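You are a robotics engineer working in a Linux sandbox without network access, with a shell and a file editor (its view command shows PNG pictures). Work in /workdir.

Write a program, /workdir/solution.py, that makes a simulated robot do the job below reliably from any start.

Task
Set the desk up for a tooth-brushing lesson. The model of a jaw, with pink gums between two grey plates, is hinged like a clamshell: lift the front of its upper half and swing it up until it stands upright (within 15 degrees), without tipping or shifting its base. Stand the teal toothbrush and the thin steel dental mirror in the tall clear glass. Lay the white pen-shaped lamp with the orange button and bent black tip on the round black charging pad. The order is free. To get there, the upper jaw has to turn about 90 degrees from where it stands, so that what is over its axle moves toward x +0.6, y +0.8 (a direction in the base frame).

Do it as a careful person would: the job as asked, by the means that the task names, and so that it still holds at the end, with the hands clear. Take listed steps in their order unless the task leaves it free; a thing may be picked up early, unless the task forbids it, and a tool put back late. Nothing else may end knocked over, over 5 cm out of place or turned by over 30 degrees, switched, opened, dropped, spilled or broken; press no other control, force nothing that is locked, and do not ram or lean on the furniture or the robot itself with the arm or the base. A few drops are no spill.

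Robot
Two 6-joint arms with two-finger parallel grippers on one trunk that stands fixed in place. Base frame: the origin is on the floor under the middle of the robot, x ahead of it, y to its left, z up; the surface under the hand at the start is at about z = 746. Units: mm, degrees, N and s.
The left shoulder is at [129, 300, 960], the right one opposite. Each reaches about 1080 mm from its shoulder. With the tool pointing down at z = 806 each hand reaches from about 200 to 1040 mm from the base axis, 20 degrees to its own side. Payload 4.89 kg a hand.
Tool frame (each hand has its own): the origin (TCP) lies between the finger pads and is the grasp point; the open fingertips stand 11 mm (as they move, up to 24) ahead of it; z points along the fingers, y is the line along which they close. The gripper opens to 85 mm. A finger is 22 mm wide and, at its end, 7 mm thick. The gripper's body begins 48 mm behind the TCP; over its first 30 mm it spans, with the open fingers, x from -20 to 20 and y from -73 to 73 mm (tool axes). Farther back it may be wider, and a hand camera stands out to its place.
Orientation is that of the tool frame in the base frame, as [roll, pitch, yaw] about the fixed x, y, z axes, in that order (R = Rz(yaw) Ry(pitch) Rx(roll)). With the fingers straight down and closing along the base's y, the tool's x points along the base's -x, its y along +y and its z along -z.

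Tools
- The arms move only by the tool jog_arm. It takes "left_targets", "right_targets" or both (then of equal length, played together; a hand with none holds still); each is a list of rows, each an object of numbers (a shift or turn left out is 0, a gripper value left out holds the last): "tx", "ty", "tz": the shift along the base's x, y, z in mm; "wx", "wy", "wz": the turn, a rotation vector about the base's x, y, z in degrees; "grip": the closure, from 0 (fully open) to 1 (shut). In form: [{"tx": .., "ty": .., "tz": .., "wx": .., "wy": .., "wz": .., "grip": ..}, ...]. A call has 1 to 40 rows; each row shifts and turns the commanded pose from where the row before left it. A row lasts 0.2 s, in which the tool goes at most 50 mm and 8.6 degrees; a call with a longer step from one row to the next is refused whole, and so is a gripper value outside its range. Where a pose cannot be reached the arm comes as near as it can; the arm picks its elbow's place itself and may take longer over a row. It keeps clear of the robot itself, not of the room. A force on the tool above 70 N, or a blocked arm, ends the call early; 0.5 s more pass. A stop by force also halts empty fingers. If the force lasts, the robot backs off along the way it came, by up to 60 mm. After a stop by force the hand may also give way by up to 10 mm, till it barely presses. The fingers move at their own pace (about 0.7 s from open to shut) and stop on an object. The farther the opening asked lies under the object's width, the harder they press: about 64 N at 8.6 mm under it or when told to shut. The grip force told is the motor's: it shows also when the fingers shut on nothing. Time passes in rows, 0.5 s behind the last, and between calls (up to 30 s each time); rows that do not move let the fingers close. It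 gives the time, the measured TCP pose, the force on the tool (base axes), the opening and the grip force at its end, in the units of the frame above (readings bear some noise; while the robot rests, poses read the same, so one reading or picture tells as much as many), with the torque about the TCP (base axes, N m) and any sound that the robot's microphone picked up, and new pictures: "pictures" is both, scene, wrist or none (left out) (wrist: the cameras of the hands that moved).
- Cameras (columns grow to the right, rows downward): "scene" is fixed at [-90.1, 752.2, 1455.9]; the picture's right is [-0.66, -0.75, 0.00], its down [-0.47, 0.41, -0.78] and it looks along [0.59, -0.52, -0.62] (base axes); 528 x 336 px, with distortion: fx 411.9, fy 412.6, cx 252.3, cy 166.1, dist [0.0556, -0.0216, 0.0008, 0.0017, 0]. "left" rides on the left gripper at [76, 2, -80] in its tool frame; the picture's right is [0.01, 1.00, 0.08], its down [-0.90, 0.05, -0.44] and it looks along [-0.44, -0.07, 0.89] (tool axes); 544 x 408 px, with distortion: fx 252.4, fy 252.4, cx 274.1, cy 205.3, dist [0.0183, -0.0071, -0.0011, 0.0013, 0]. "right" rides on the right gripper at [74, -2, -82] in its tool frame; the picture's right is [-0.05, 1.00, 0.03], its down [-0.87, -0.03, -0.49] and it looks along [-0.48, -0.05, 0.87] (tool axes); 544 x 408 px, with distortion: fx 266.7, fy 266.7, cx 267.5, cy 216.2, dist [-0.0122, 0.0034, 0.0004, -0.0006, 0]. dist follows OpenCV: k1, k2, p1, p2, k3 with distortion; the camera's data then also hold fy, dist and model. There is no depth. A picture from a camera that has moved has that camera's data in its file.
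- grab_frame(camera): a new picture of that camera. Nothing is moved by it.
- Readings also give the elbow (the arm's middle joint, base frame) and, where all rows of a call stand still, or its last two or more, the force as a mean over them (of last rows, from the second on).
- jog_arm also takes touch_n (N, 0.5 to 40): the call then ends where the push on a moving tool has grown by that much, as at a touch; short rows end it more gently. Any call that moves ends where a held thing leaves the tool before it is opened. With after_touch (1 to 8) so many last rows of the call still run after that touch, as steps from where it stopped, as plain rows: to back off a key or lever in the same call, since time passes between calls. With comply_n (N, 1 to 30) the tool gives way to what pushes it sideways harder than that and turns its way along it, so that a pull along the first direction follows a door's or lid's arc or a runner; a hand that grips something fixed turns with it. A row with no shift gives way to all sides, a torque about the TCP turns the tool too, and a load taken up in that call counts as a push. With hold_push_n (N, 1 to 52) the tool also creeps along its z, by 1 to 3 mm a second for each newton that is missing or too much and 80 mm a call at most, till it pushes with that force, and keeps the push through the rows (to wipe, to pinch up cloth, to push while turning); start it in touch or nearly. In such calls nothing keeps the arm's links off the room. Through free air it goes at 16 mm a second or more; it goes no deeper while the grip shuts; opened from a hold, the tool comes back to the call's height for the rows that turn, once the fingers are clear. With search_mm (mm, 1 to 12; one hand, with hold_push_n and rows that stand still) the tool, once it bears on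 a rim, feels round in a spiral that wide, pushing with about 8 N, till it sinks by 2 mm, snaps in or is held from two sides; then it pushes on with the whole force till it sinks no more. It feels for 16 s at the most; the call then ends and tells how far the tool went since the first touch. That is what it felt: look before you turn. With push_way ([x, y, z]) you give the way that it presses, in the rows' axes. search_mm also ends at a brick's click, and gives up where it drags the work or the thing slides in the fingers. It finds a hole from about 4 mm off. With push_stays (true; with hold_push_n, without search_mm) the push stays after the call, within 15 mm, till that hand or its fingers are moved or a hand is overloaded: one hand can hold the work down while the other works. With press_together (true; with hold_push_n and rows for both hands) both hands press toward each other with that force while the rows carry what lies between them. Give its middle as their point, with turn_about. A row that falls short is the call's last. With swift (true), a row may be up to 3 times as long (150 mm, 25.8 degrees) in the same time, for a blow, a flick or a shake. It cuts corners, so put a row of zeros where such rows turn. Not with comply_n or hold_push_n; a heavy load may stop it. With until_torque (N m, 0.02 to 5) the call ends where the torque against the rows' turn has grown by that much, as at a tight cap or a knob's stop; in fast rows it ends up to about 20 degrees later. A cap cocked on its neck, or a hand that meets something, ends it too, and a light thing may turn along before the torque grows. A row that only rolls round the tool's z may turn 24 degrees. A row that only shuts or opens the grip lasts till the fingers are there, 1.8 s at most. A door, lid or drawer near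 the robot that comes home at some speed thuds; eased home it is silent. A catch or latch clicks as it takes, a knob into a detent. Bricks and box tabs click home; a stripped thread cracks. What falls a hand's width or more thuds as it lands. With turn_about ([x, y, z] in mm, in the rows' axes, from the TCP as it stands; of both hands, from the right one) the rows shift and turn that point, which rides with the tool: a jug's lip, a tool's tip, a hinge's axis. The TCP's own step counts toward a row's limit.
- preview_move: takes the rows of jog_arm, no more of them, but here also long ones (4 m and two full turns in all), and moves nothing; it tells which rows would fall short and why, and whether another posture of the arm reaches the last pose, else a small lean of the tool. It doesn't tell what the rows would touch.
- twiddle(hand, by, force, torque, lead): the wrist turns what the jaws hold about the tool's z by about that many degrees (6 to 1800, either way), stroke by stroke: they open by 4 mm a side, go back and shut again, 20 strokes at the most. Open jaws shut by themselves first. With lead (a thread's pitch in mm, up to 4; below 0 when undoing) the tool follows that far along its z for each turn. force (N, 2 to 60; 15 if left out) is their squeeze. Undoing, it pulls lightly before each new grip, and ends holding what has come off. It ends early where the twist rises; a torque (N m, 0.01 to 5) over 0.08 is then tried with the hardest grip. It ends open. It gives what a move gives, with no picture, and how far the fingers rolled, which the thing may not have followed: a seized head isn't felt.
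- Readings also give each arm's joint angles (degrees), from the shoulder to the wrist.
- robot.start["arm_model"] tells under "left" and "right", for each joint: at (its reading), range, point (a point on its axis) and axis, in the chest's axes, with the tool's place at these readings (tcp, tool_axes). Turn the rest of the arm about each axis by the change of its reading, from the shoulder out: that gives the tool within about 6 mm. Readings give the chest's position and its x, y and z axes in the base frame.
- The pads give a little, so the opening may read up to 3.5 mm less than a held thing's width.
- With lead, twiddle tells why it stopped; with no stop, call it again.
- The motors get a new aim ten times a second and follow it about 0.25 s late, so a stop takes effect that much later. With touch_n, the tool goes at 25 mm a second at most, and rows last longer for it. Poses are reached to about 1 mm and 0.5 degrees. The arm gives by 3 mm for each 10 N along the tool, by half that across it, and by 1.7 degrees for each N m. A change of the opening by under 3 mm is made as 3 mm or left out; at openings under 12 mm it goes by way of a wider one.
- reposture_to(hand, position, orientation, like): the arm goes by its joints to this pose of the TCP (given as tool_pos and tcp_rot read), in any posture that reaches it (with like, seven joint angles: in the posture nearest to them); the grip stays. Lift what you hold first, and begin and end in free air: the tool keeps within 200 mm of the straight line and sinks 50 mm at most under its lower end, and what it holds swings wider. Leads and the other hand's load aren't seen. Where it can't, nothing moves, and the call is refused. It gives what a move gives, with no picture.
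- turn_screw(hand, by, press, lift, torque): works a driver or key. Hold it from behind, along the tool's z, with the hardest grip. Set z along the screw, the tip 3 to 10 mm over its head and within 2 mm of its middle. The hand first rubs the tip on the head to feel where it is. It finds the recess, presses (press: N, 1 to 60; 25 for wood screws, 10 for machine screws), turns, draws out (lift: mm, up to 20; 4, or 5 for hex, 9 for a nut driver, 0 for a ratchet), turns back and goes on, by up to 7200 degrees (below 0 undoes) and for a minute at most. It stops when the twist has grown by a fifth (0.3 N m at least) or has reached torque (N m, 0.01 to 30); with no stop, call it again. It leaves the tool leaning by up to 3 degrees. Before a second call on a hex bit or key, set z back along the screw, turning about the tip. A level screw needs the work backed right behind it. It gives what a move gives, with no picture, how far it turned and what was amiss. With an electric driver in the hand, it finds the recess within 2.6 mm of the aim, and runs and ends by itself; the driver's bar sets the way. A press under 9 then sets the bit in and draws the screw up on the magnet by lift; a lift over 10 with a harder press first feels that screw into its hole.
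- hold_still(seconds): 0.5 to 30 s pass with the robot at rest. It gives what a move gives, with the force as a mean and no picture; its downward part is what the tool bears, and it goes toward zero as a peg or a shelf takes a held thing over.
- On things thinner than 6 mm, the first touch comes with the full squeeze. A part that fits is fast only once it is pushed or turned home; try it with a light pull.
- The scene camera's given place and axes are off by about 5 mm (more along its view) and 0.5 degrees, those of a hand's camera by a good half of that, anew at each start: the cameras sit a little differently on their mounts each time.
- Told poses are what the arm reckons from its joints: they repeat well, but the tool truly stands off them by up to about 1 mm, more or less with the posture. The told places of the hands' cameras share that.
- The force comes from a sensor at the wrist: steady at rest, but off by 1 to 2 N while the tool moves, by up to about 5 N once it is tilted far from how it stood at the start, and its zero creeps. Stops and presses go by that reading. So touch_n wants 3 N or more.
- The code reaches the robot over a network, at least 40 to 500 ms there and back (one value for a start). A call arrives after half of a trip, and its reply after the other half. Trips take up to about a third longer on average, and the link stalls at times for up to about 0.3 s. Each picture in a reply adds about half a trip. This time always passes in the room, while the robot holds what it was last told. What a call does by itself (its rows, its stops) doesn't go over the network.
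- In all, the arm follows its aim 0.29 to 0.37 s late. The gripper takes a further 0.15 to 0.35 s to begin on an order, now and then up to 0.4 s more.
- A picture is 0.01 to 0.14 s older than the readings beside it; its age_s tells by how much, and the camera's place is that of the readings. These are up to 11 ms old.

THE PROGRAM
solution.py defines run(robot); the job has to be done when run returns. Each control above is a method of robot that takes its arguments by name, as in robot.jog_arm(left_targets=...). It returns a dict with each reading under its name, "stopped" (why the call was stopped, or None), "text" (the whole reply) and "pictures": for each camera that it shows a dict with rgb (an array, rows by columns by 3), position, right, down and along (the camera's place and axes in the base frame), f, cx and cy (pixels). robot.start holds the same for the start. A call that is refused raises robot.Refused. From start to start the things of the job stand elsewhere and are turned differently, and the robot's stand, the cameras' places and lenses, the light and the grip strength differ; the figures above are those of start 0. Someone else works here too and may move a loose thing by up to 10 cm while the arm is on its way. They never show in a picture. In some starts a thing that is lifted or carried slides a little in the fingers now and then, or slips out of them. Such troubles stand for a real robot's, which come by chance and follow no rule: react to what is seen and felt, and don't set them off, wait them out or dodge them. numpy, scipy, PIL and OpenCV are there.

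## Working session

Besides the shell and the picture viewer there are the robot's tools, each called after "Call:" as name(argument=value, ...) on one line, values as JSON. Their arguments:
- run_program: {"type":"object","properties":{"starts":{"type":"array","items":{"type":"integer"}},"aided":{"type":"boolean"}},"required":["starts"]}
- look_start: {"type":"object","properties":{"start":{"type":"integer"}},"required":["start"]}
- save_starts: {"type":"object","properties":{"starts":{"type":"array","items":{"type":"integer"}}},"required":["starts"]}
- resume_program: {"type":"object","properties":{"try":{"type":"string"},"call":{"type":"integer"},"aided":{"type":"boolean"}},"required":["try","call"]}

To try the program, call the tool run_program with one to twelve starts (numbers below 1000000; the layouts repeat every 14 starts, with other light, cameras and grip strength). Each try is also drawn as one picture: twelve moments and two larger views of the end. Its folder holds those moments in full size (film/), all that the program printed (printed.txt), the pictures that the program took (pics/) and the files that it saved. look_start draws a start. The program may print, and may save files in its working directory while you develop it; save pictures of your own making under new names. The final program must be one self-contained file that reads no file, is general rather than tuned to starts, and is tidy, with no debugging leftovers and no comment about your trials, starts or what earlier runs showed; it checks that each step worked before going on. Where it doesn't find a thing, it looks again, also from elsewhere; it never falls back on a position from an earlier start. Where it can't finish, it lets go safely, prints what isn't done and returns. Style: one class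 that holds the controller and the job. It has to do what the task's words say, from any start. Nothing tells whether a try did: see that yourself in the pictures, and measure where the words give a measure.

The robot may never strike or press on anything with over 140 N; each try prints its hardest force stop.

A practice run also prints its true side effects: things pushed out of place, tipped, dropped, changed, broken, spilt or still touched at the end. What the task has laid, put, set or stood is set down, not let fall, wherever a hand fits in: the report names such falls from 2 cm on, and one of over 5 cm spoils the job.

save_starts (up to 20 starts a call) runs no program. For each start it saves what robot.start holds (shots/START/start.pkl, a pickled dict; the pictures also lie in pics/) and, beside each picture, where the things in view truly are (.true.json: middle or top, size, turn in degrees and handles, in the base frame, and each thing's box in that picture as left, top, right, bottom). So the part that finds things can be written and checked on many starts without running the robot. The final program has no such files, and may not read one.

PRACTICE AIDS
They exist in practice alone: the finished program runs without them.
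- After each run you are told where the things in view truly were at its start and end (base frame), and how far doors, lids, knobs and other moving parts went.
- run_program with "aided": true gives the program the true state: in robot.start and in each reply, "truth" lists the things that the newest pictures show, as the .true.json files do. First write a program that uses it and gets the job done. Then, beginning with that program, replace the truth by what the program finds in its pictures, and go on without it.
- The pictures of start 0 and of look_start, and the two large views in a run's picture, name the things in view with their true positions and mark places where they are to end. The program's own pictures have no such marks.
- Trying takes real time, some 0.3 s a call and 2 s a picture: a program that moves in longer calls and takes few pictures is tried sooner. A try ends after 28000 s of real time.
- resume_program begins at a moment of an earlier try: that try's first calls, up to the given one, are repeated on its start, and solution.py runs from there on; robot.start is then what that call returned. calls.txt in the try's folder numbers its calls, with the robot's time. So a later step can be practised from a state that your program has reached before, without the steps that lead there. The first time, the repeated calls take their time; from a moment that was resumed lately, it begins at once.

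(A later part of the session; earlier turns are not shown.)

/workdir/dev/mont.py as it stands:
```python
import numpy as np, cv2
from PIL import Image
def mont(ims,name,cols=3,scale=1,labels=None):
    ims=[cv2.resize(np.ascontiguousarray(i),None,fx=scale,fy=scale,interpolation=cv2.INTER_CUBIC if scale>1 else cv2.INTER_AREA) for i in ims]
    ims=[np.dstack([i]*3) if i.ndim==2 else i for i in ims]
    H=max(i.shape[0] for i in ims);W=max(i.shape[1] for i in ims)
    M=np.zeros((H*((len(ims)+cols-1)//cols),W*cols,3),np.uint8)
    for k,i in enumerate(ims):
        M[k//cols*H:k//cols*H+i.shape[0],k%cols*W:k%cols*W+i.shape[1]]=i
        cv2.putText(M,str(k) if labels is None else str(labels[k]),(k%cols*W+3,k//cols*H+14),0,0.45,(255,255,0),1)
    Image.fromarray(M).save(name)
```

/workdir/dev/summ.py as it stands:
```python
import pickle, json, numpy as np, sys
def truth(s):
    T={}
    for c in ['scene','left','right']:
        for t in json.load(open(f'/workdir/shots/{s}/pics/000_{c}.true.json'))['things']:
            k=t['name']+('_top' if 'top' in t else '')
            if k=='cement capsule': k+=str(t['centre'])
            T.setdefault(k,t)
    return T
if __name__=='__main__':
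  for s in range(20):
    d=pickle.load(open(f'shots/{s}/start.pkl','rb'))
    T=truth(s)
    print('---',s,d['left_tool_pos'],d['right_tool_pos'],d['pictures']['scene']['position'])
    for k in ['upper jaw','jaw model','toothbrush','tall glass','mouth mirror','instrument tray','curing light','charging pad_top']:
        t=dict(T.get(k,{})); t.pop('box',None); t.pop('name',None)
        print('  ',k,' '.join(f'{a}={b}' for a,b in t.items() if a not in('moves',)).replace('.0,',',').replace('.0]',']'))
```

View /workdir/dev/a.png

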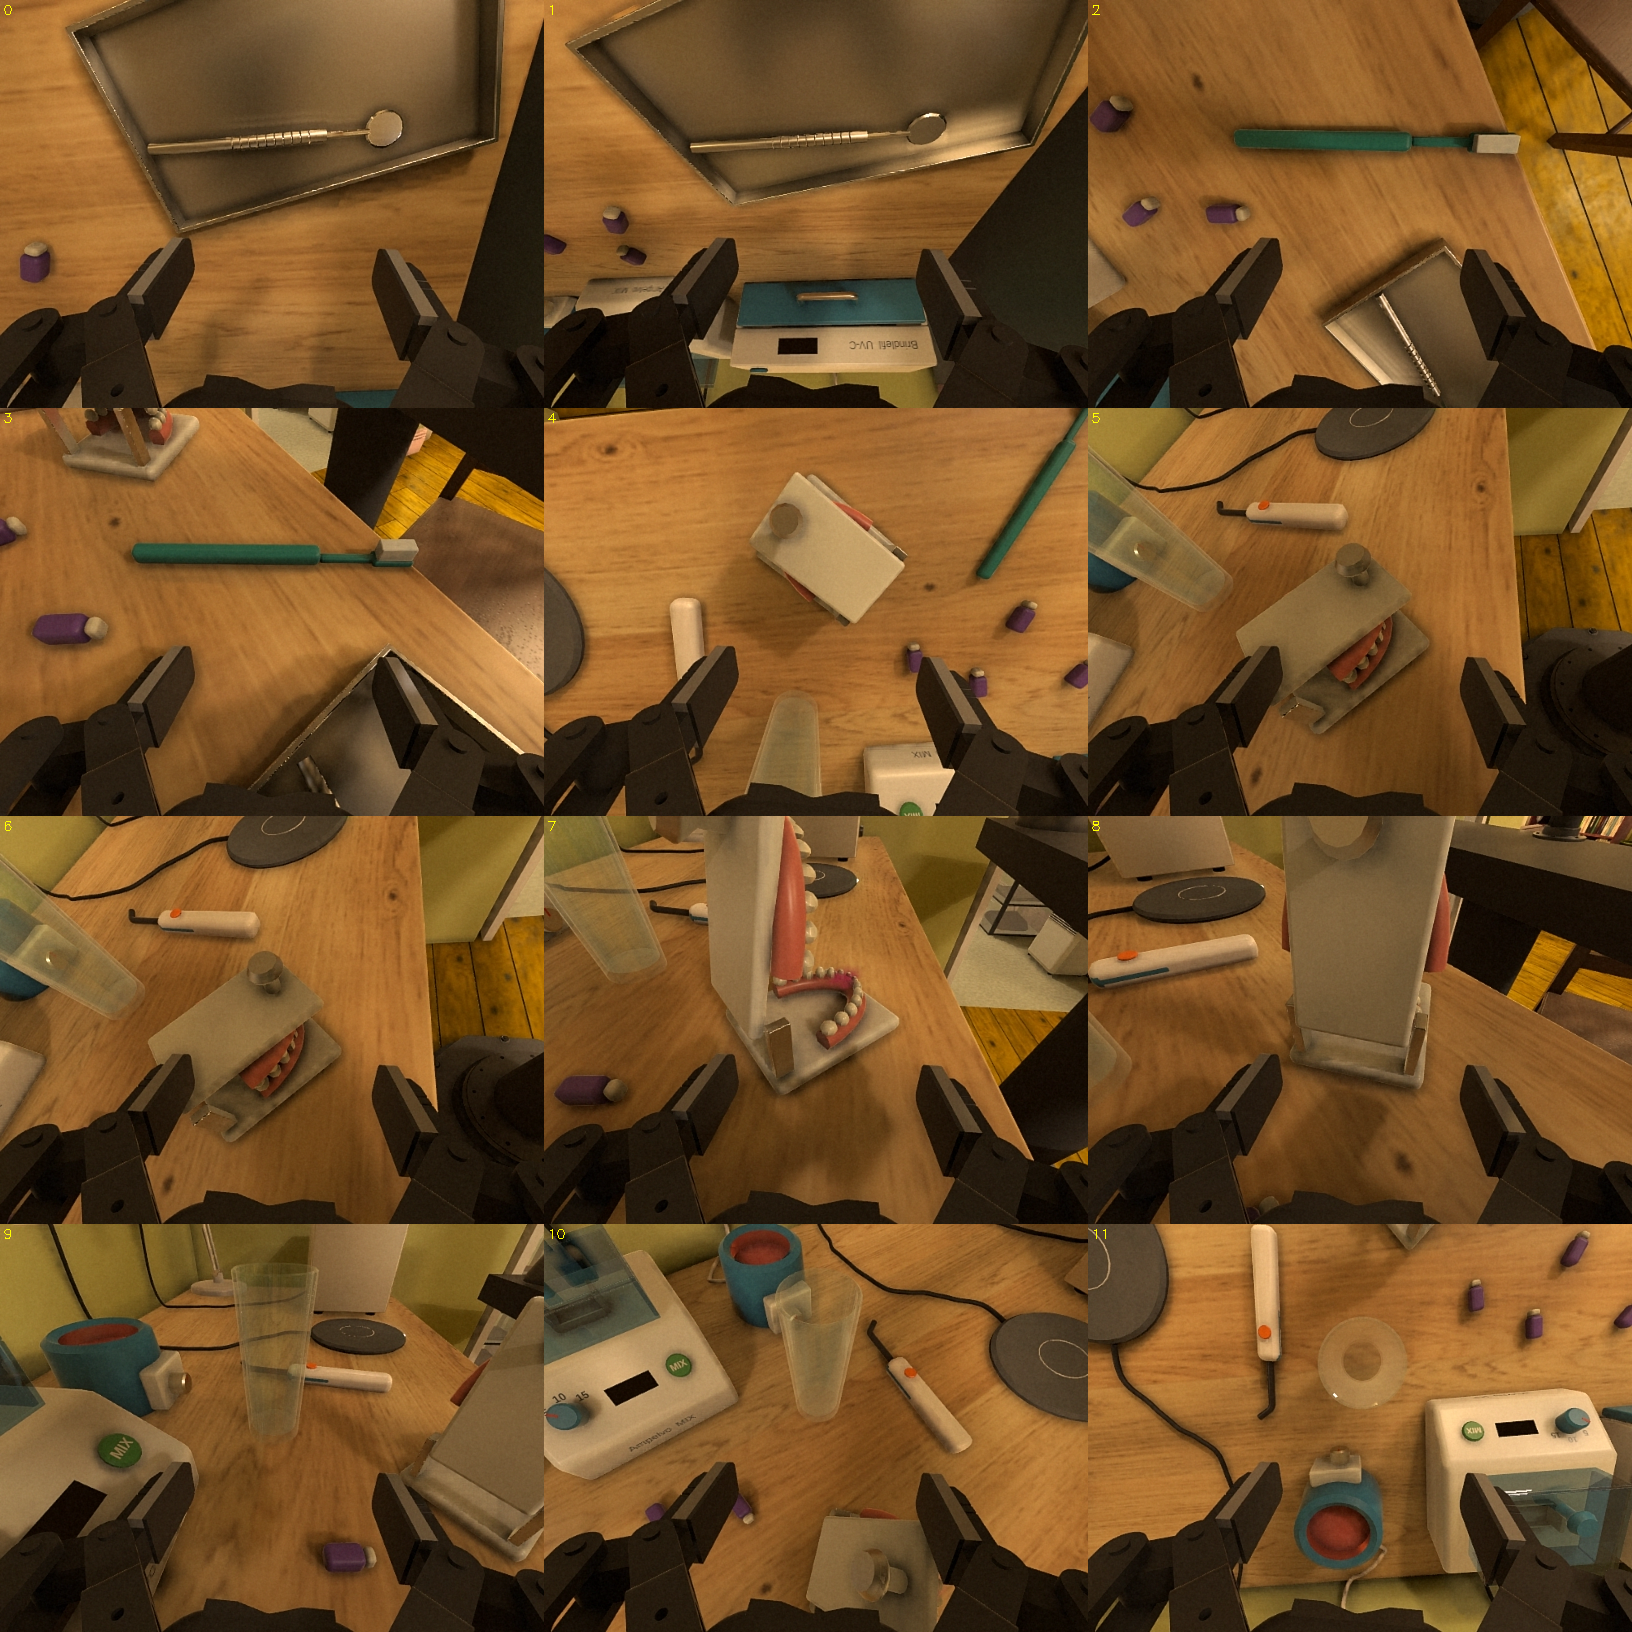

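View /workdir/dev/b.png

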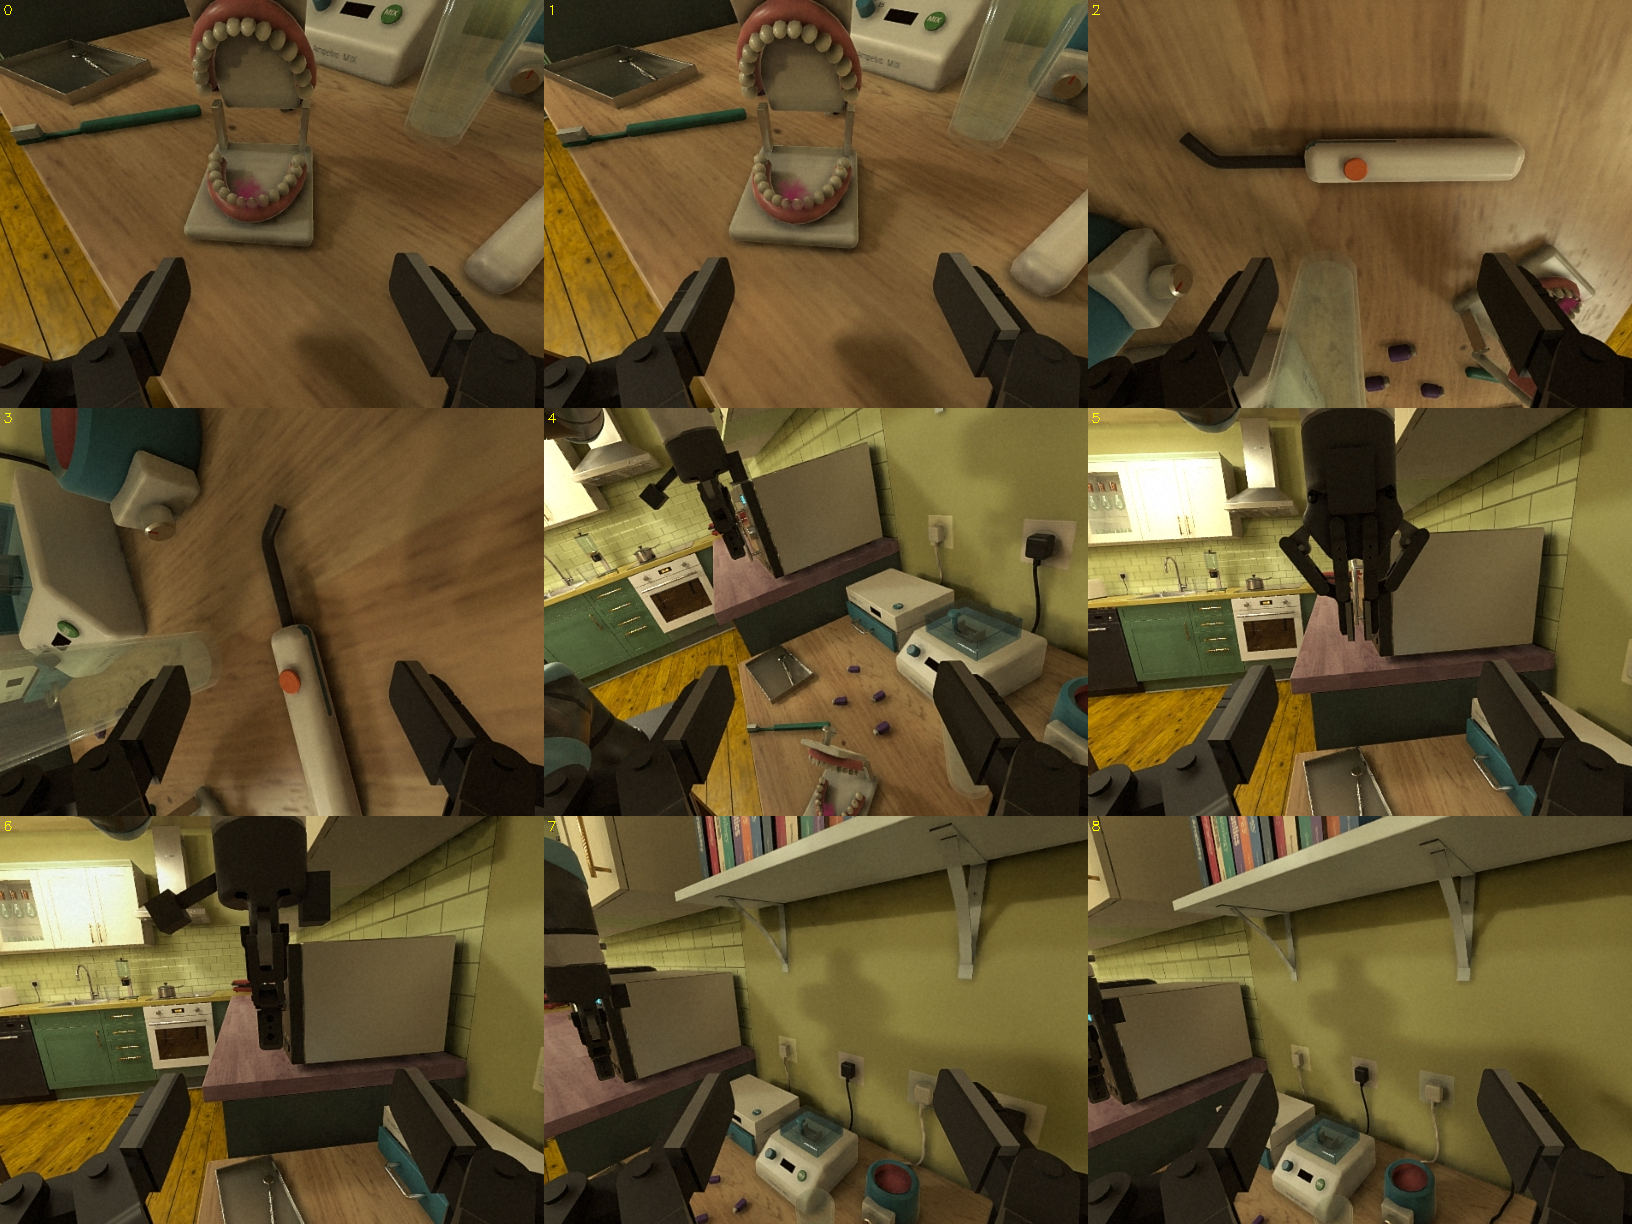

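```bash
cd /workdir/dev; cat > cam.py <<'E'
import numpy as np, cv2
class Cam:
    def __init__(s,p):
        s.rgb=p['rgb']; s.C=np.array(p['position'],float); s.R=np.array([p['right'],p['down'],p['along']],float)
        s.K=np.array([[p['f'],0,p['cx']],[0,p.get('fy',p['f']),p['cy']],[0,0,1]]); s.d=np.array(p['dist'],float)
    def ray(s,uv):
        n=cv2.undistortPoints(np.array(uv,float).reshape(-1,1,2),s.K,s.d).reshape(-1,2)
        r=np.c_[n,np.ones(len(n))]@s.R; return r/np.linalg.norm(r,axis=1)[:,None]
    def onz(s,uv,z): r=s.ray(uv); return s.C+r*((z-s.C[2])/r[:,2])[:,None]
    def onplane(s,uv,p,n): r=s.ray(uv); return s.C+r*(np.dot(np.array(p)-s.C,n)/(r@np.array(n)))[:,None]
    def proj(s,P):
        q=(np.asarray(P,float)-s.C)@s.R.T; x=q[...,0]/q[...,2]; y=q[...,1]/q[...,2]; r=x*x+y*y; k=s.d
        f=1+k[0]*r+k[1]*r*r
        return np.stack([s.K[0,0]*(x*f+2*k[2]*x*y+k[3]*(r+2*x*x))+s.K[0,2],s.K[1,1]*(y*f+k[2]*(r+2*y*y)+2*k[3]*x*y)+s.K[1,2]],-1)
    def ortho(s,o,ex,ey,w,h,res,grid=10):
        X,Y=np.meshgrid(np.arange(-w,w,res),np.arange(h,-h,-res))
        uv=s.proj(np.array(o)+X[...,None]*np.array(ex)+Y[...,None]*np.array(ey)).astype(np.float32)
        im=cv2.remap(s.rgb,uv[...,0],uv[...,1],cv2.INTER_CUBIC)
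        if grid:
            for x in range(-w//grid*grid,w,grid):
                for y in range(-h//grid*grid,h,grid):
                    cv2.circle(im,(int(round((x+w)/res)),int(round((h-y)/res))),2 if x%50==0 and y%50==0 else 1,(0,255,255),-1)
        return im
def tri(obs):
    A=np.zeros((3,3));b=np.zeros(3)
    for c,uv in obs:
        r=c.ray(uv)[0];M=np.eye(3)-np.outer(r,r);A+=M;b+=M@c.C
    return np.linalg.solve(A,b)
E
python3 - <<'E'
import pickle, numpy as np
from summ import truth
from cam import *
from mont import mont
np.set_printoptions(suppress=True,precision=0,linewidth=200)
for s in range(14):
    T=truth(s); p=T['charging pad_top']; a=np.radians(p['yaw']+90); R=np.array([[np.cos(a),np.sin(a)],[-np.sin(a),np.cos(a)]])
    o=np.array(p['top'][:2])
    print(s,'robot',R@(-o),*[f"{k[:6]}{R@(np.array(T[k]['centre'][:2])-o)}" for k in ['sterilising start button','mixing time dial','bath lid','instrument tray','tall glass','upper jaw','toothbrush','curing light'] if k in T])
L=pickle.load(open('../runs/002_start0/explore0.pkl','rb'))
C=[Cam(l['pic']) for l in L]
def ax(y): y=np.radians(y); return (np.cos(y),np.sin(y),0),(-np.sin(y),np.cos(y),0)
ims=[C[0].ortho((433,570,753.5),*ax(96),110,30,.25),C[2].ortho((406,385,752),*ax(156),110,30,.25),C[14].ortho((611,65,757),*ax(-3),110,30,.25),C[3].ortho((406,385,746),ax(156)[0],(0,0,1),110,30,.25)]
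mont(ims,'a.png',cols=2)
ims=[C[4].ortho((491,238,798),*ax(52.4),110,60,.25),C[9].ortho((639,174,816),(0,0,1),ax(10)[0],110,60,.25),C[17].ortho((450,450,1160),(0,0,1),(1,0,0),110,100,.25),C[18].ortho((450,450,1160),(0,0,1),(1,0,0),110,100,.25)]
mont(ims,'b.png',cols=2)
print(L[17]['read']['left_tool_pos'],L[17]['read']['left_grip_width'],C[17].C)
E
```

```text
0 robot [-524.  175.] steril[254. 593.] mixing[206. 483.] bath l[   1. -271.] instru[-59. 710.] tall g[130. 281.] upper [-45. 324.] toothb[-80. 515.] curing[ 91. 175.]
1 robot [-520.  158.] steril[250. 595.] mixing[202. 484.] instru[-62. 698.] tall g[ 45. 223.] upper [-45. 348.] toothb[-71. 475.] curing[-38. 192.]
2 robot [-491.  162.] steril[250. 595.] mixing[202. 484.] instru[-58. 689.] tall g[-113.  224.] upper [-44. 340.] toothb[-120.  388.] curing[ 60. 257.]
3 robot [-525.  149.] steril[245. 597.] mixing[198. 487.] instru[-65. 712.] tall g[-19. 228.] upper [-53. 332.] toothb[-55. 492.] curing[-141.  150.]
4 robot [-922.  -12.] bath l[   3. -270.] tall g[177. 239.] upper [-47. 353.] toothb[-65. 487.] curing[-18. 162.]
5 robot [-517.  159.] steril[248. 595.] mixing[200. 486.] instru[-55. 687.] tall g[128. 363.] upper [-48. 336.] toothb[-57. 529.] curing[-41. 234.]
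6 robot [-501.  152.] steril[255. 593.] mixing[206. 483.] tall g[ 65. 176.] upper [-32. 345.] toothb[-129.  446.] curing[-45. 251.]
7 robot [-498.  139.] steril[254. 593.] mixing[205. 483.] tall g[161. 175.] upper [-35. 338.] toothb[-125.  427.] curing[ 76. 245.]
8 robot [-513.  138.] steril[251. 594.] mixing[202. 484.] bath l[   1. -270.] instru[-47. 712.] tall g[-12. 228.] upper [-46. 330.] toothb[-53. 527.] curing[-85. 127.]
9 robot [-497.  160.] steril[254. 593.] bath l[   0. -270.] instru[-61. 709.] tall g[106. 181.] upper [-31. 331.] toothb[-36. 509.] curing[-83. 222.]
10 robot [-507.  133.] steril[246. 596.] mixing[198. 486.] tall g[133. 302.] upper [-50. 339.] toothb[-86. 467.] curing[-55. 168.]
11 robot [-519.  143.] bath l[   4. -270.] tall g[195. 230.] upper [-41. 346.] toothb[-126.  433.] curing[  7. 262.]
12 robot [-474.  176.] steril[253. 594.] mixing[205. 484.] instru[-56. 688.] tall g[168. 189.] upper [-52. 336.] toothb[-48. 448.] curing[  7. 188.]
13 robot [-511.  136.] steril[252. 594.] mixing[204. 484.] instru[-58. 705.] tall g[ 51. 209.] upper [-44. 349.] toothb[-109.  504.] curing[-85. 131.]
[449.7, 449.7, 1099.9] 8.9 [ 450.  200. 1150.]
```

View /workdir/dev/a.png

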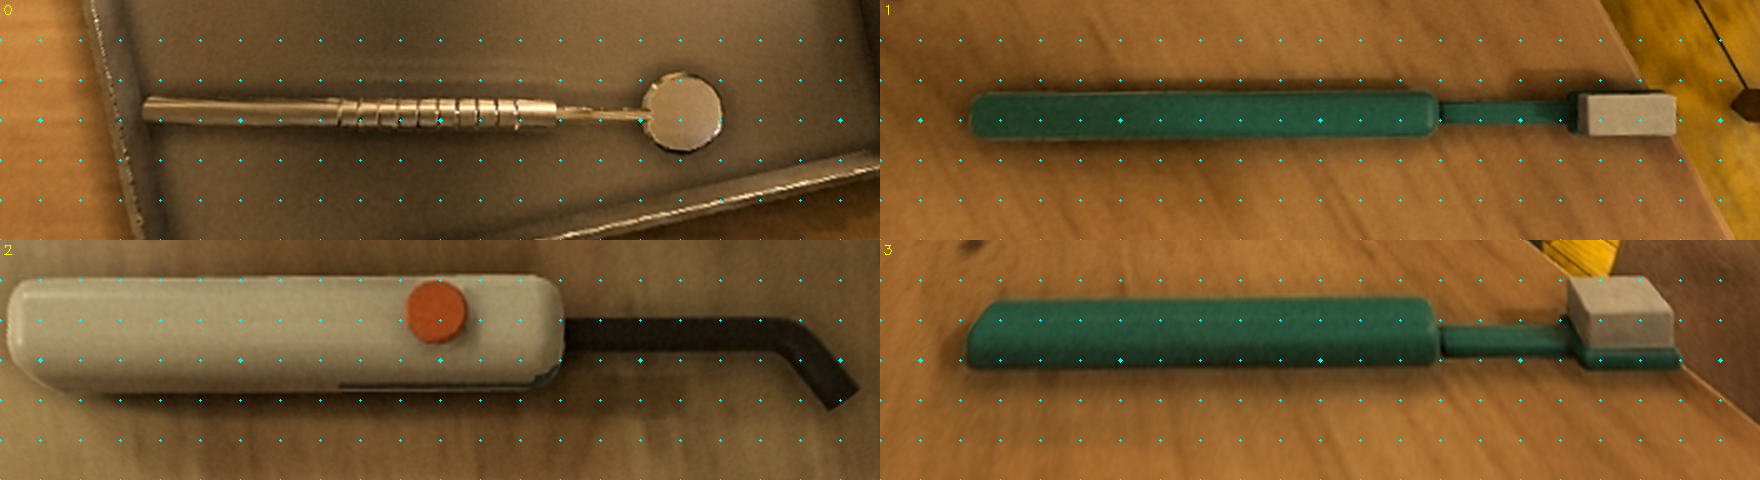

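View /workdir/dev/b.png

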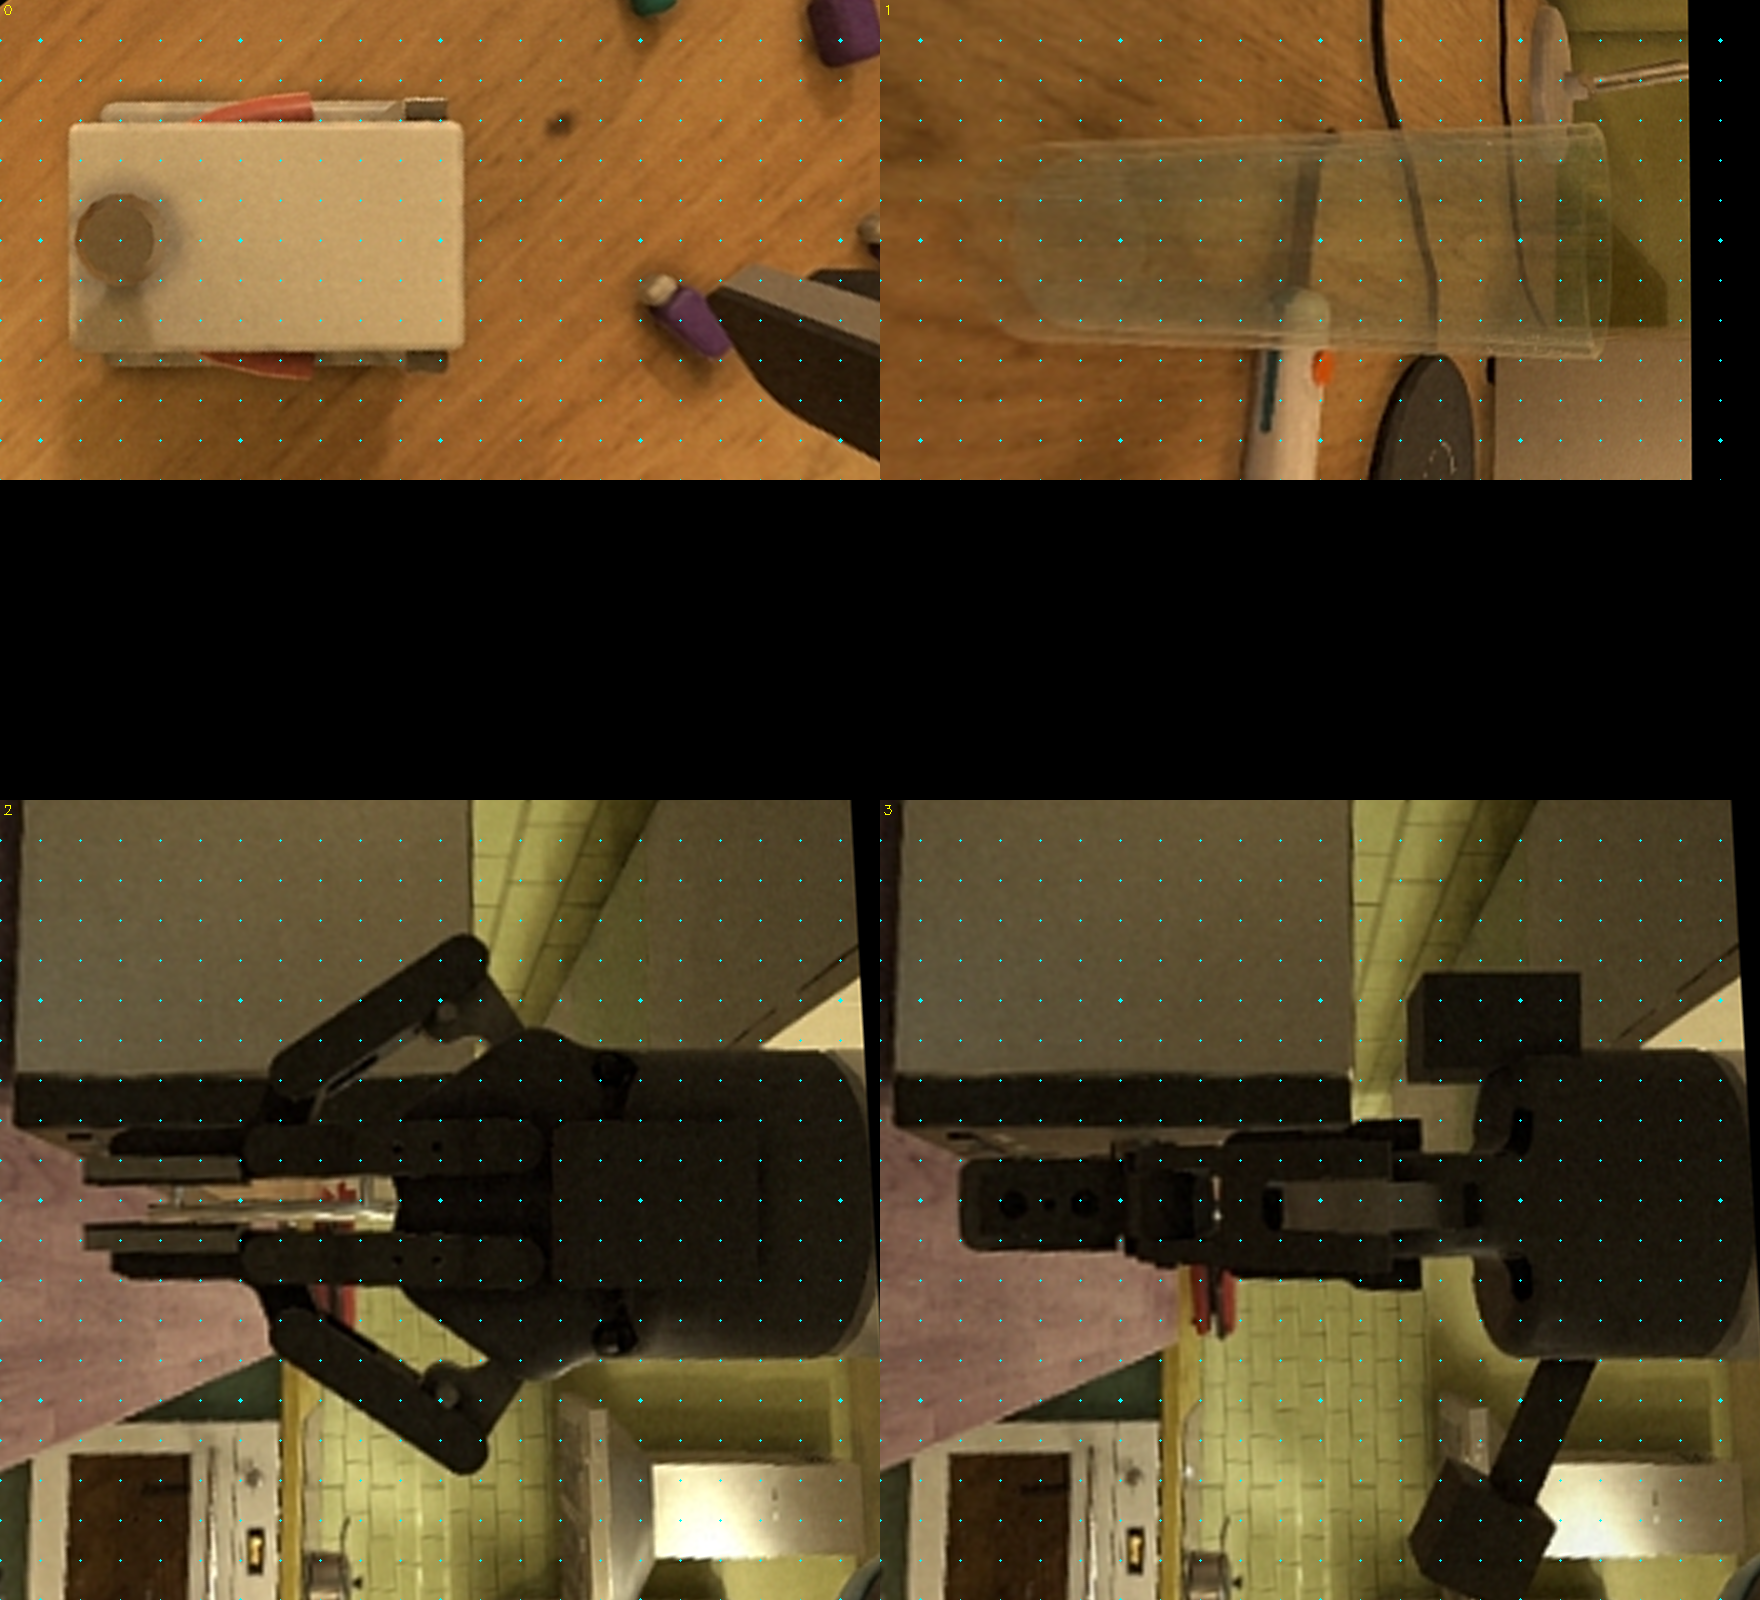

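```bash
cd /workdir/dev; cat > room.py <<'E'
import pickle, numpy as np, cv2, itertools
from summ import truth
from cam import *
from mont import mont
def desk(s):
    T=truth(s); p=T['charging pad_top']; a=np.radians(p['yaw']+90)
    R=np.array([[np.cos(a),-np.sin(a),0],[np.sin(a),np.cos(a),0],[0,0,1]])
    return np.array(p['top'])-[0,0,11.5],R
BOX={'desk':((-180,-420,-30),(380,820,0)),'ster':((165,565,0),(370,795,110)),'mixer':((170,355,0),(360,530,130)),'wax':((205,200,0),(325,290,85)),
 'bath':((-140,-360,0),(135,-180,200)),'counter':((-220,860,-100),(400,1400,160)),'micro':((0,900,160),(380,1400,450)),'shelf':((180,-300,640),(400,750,670)),'lamp':((200,-330,0),(350,-170,500))}
def draw(c,s):
    o,R=desk(s); im=c.rgb.copy()
    for k,(a,b) in BOX.items():
        V=np.array(list(itertools.product(*zip(a,b))),float)
        for i in range(8):
            for j in range(i):
                if bin(i^j).count('1')==1:
                    P=np.linspace(V[i],V[j],60)@R.T+o
                    q=(P-c.C)@c.R.T; P=P[(q[:,2]>30)&(np.hypot(q[:,0],q[:,1])<1.5*q[:,2])]
                    if len(P)>1: cv2.polylines(im,[c.proj(P).astype(np.int32)],False,(0,255,255),1)
    return im
if __name__=='__main__':
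    L=pickle.load(open('../runs/002_start0/explore0.pkl','rb'))
    S=lambda s,c:Cam(pickle.load(open(f'../shots/{s}/start.pkl','rb'))['pictures'][c])
    mont([draw(Cam(L[i]['pic']),0) for i in(16,17,19)]+[draw(S(s,c),s) for s,c in[(4,'scene'),(18,'scene'),(9,'scene'),(9,'left'),(1,'right'),(10,'scene')]],'a.png')
E
python3 room.py
```

```text
(no output)
```

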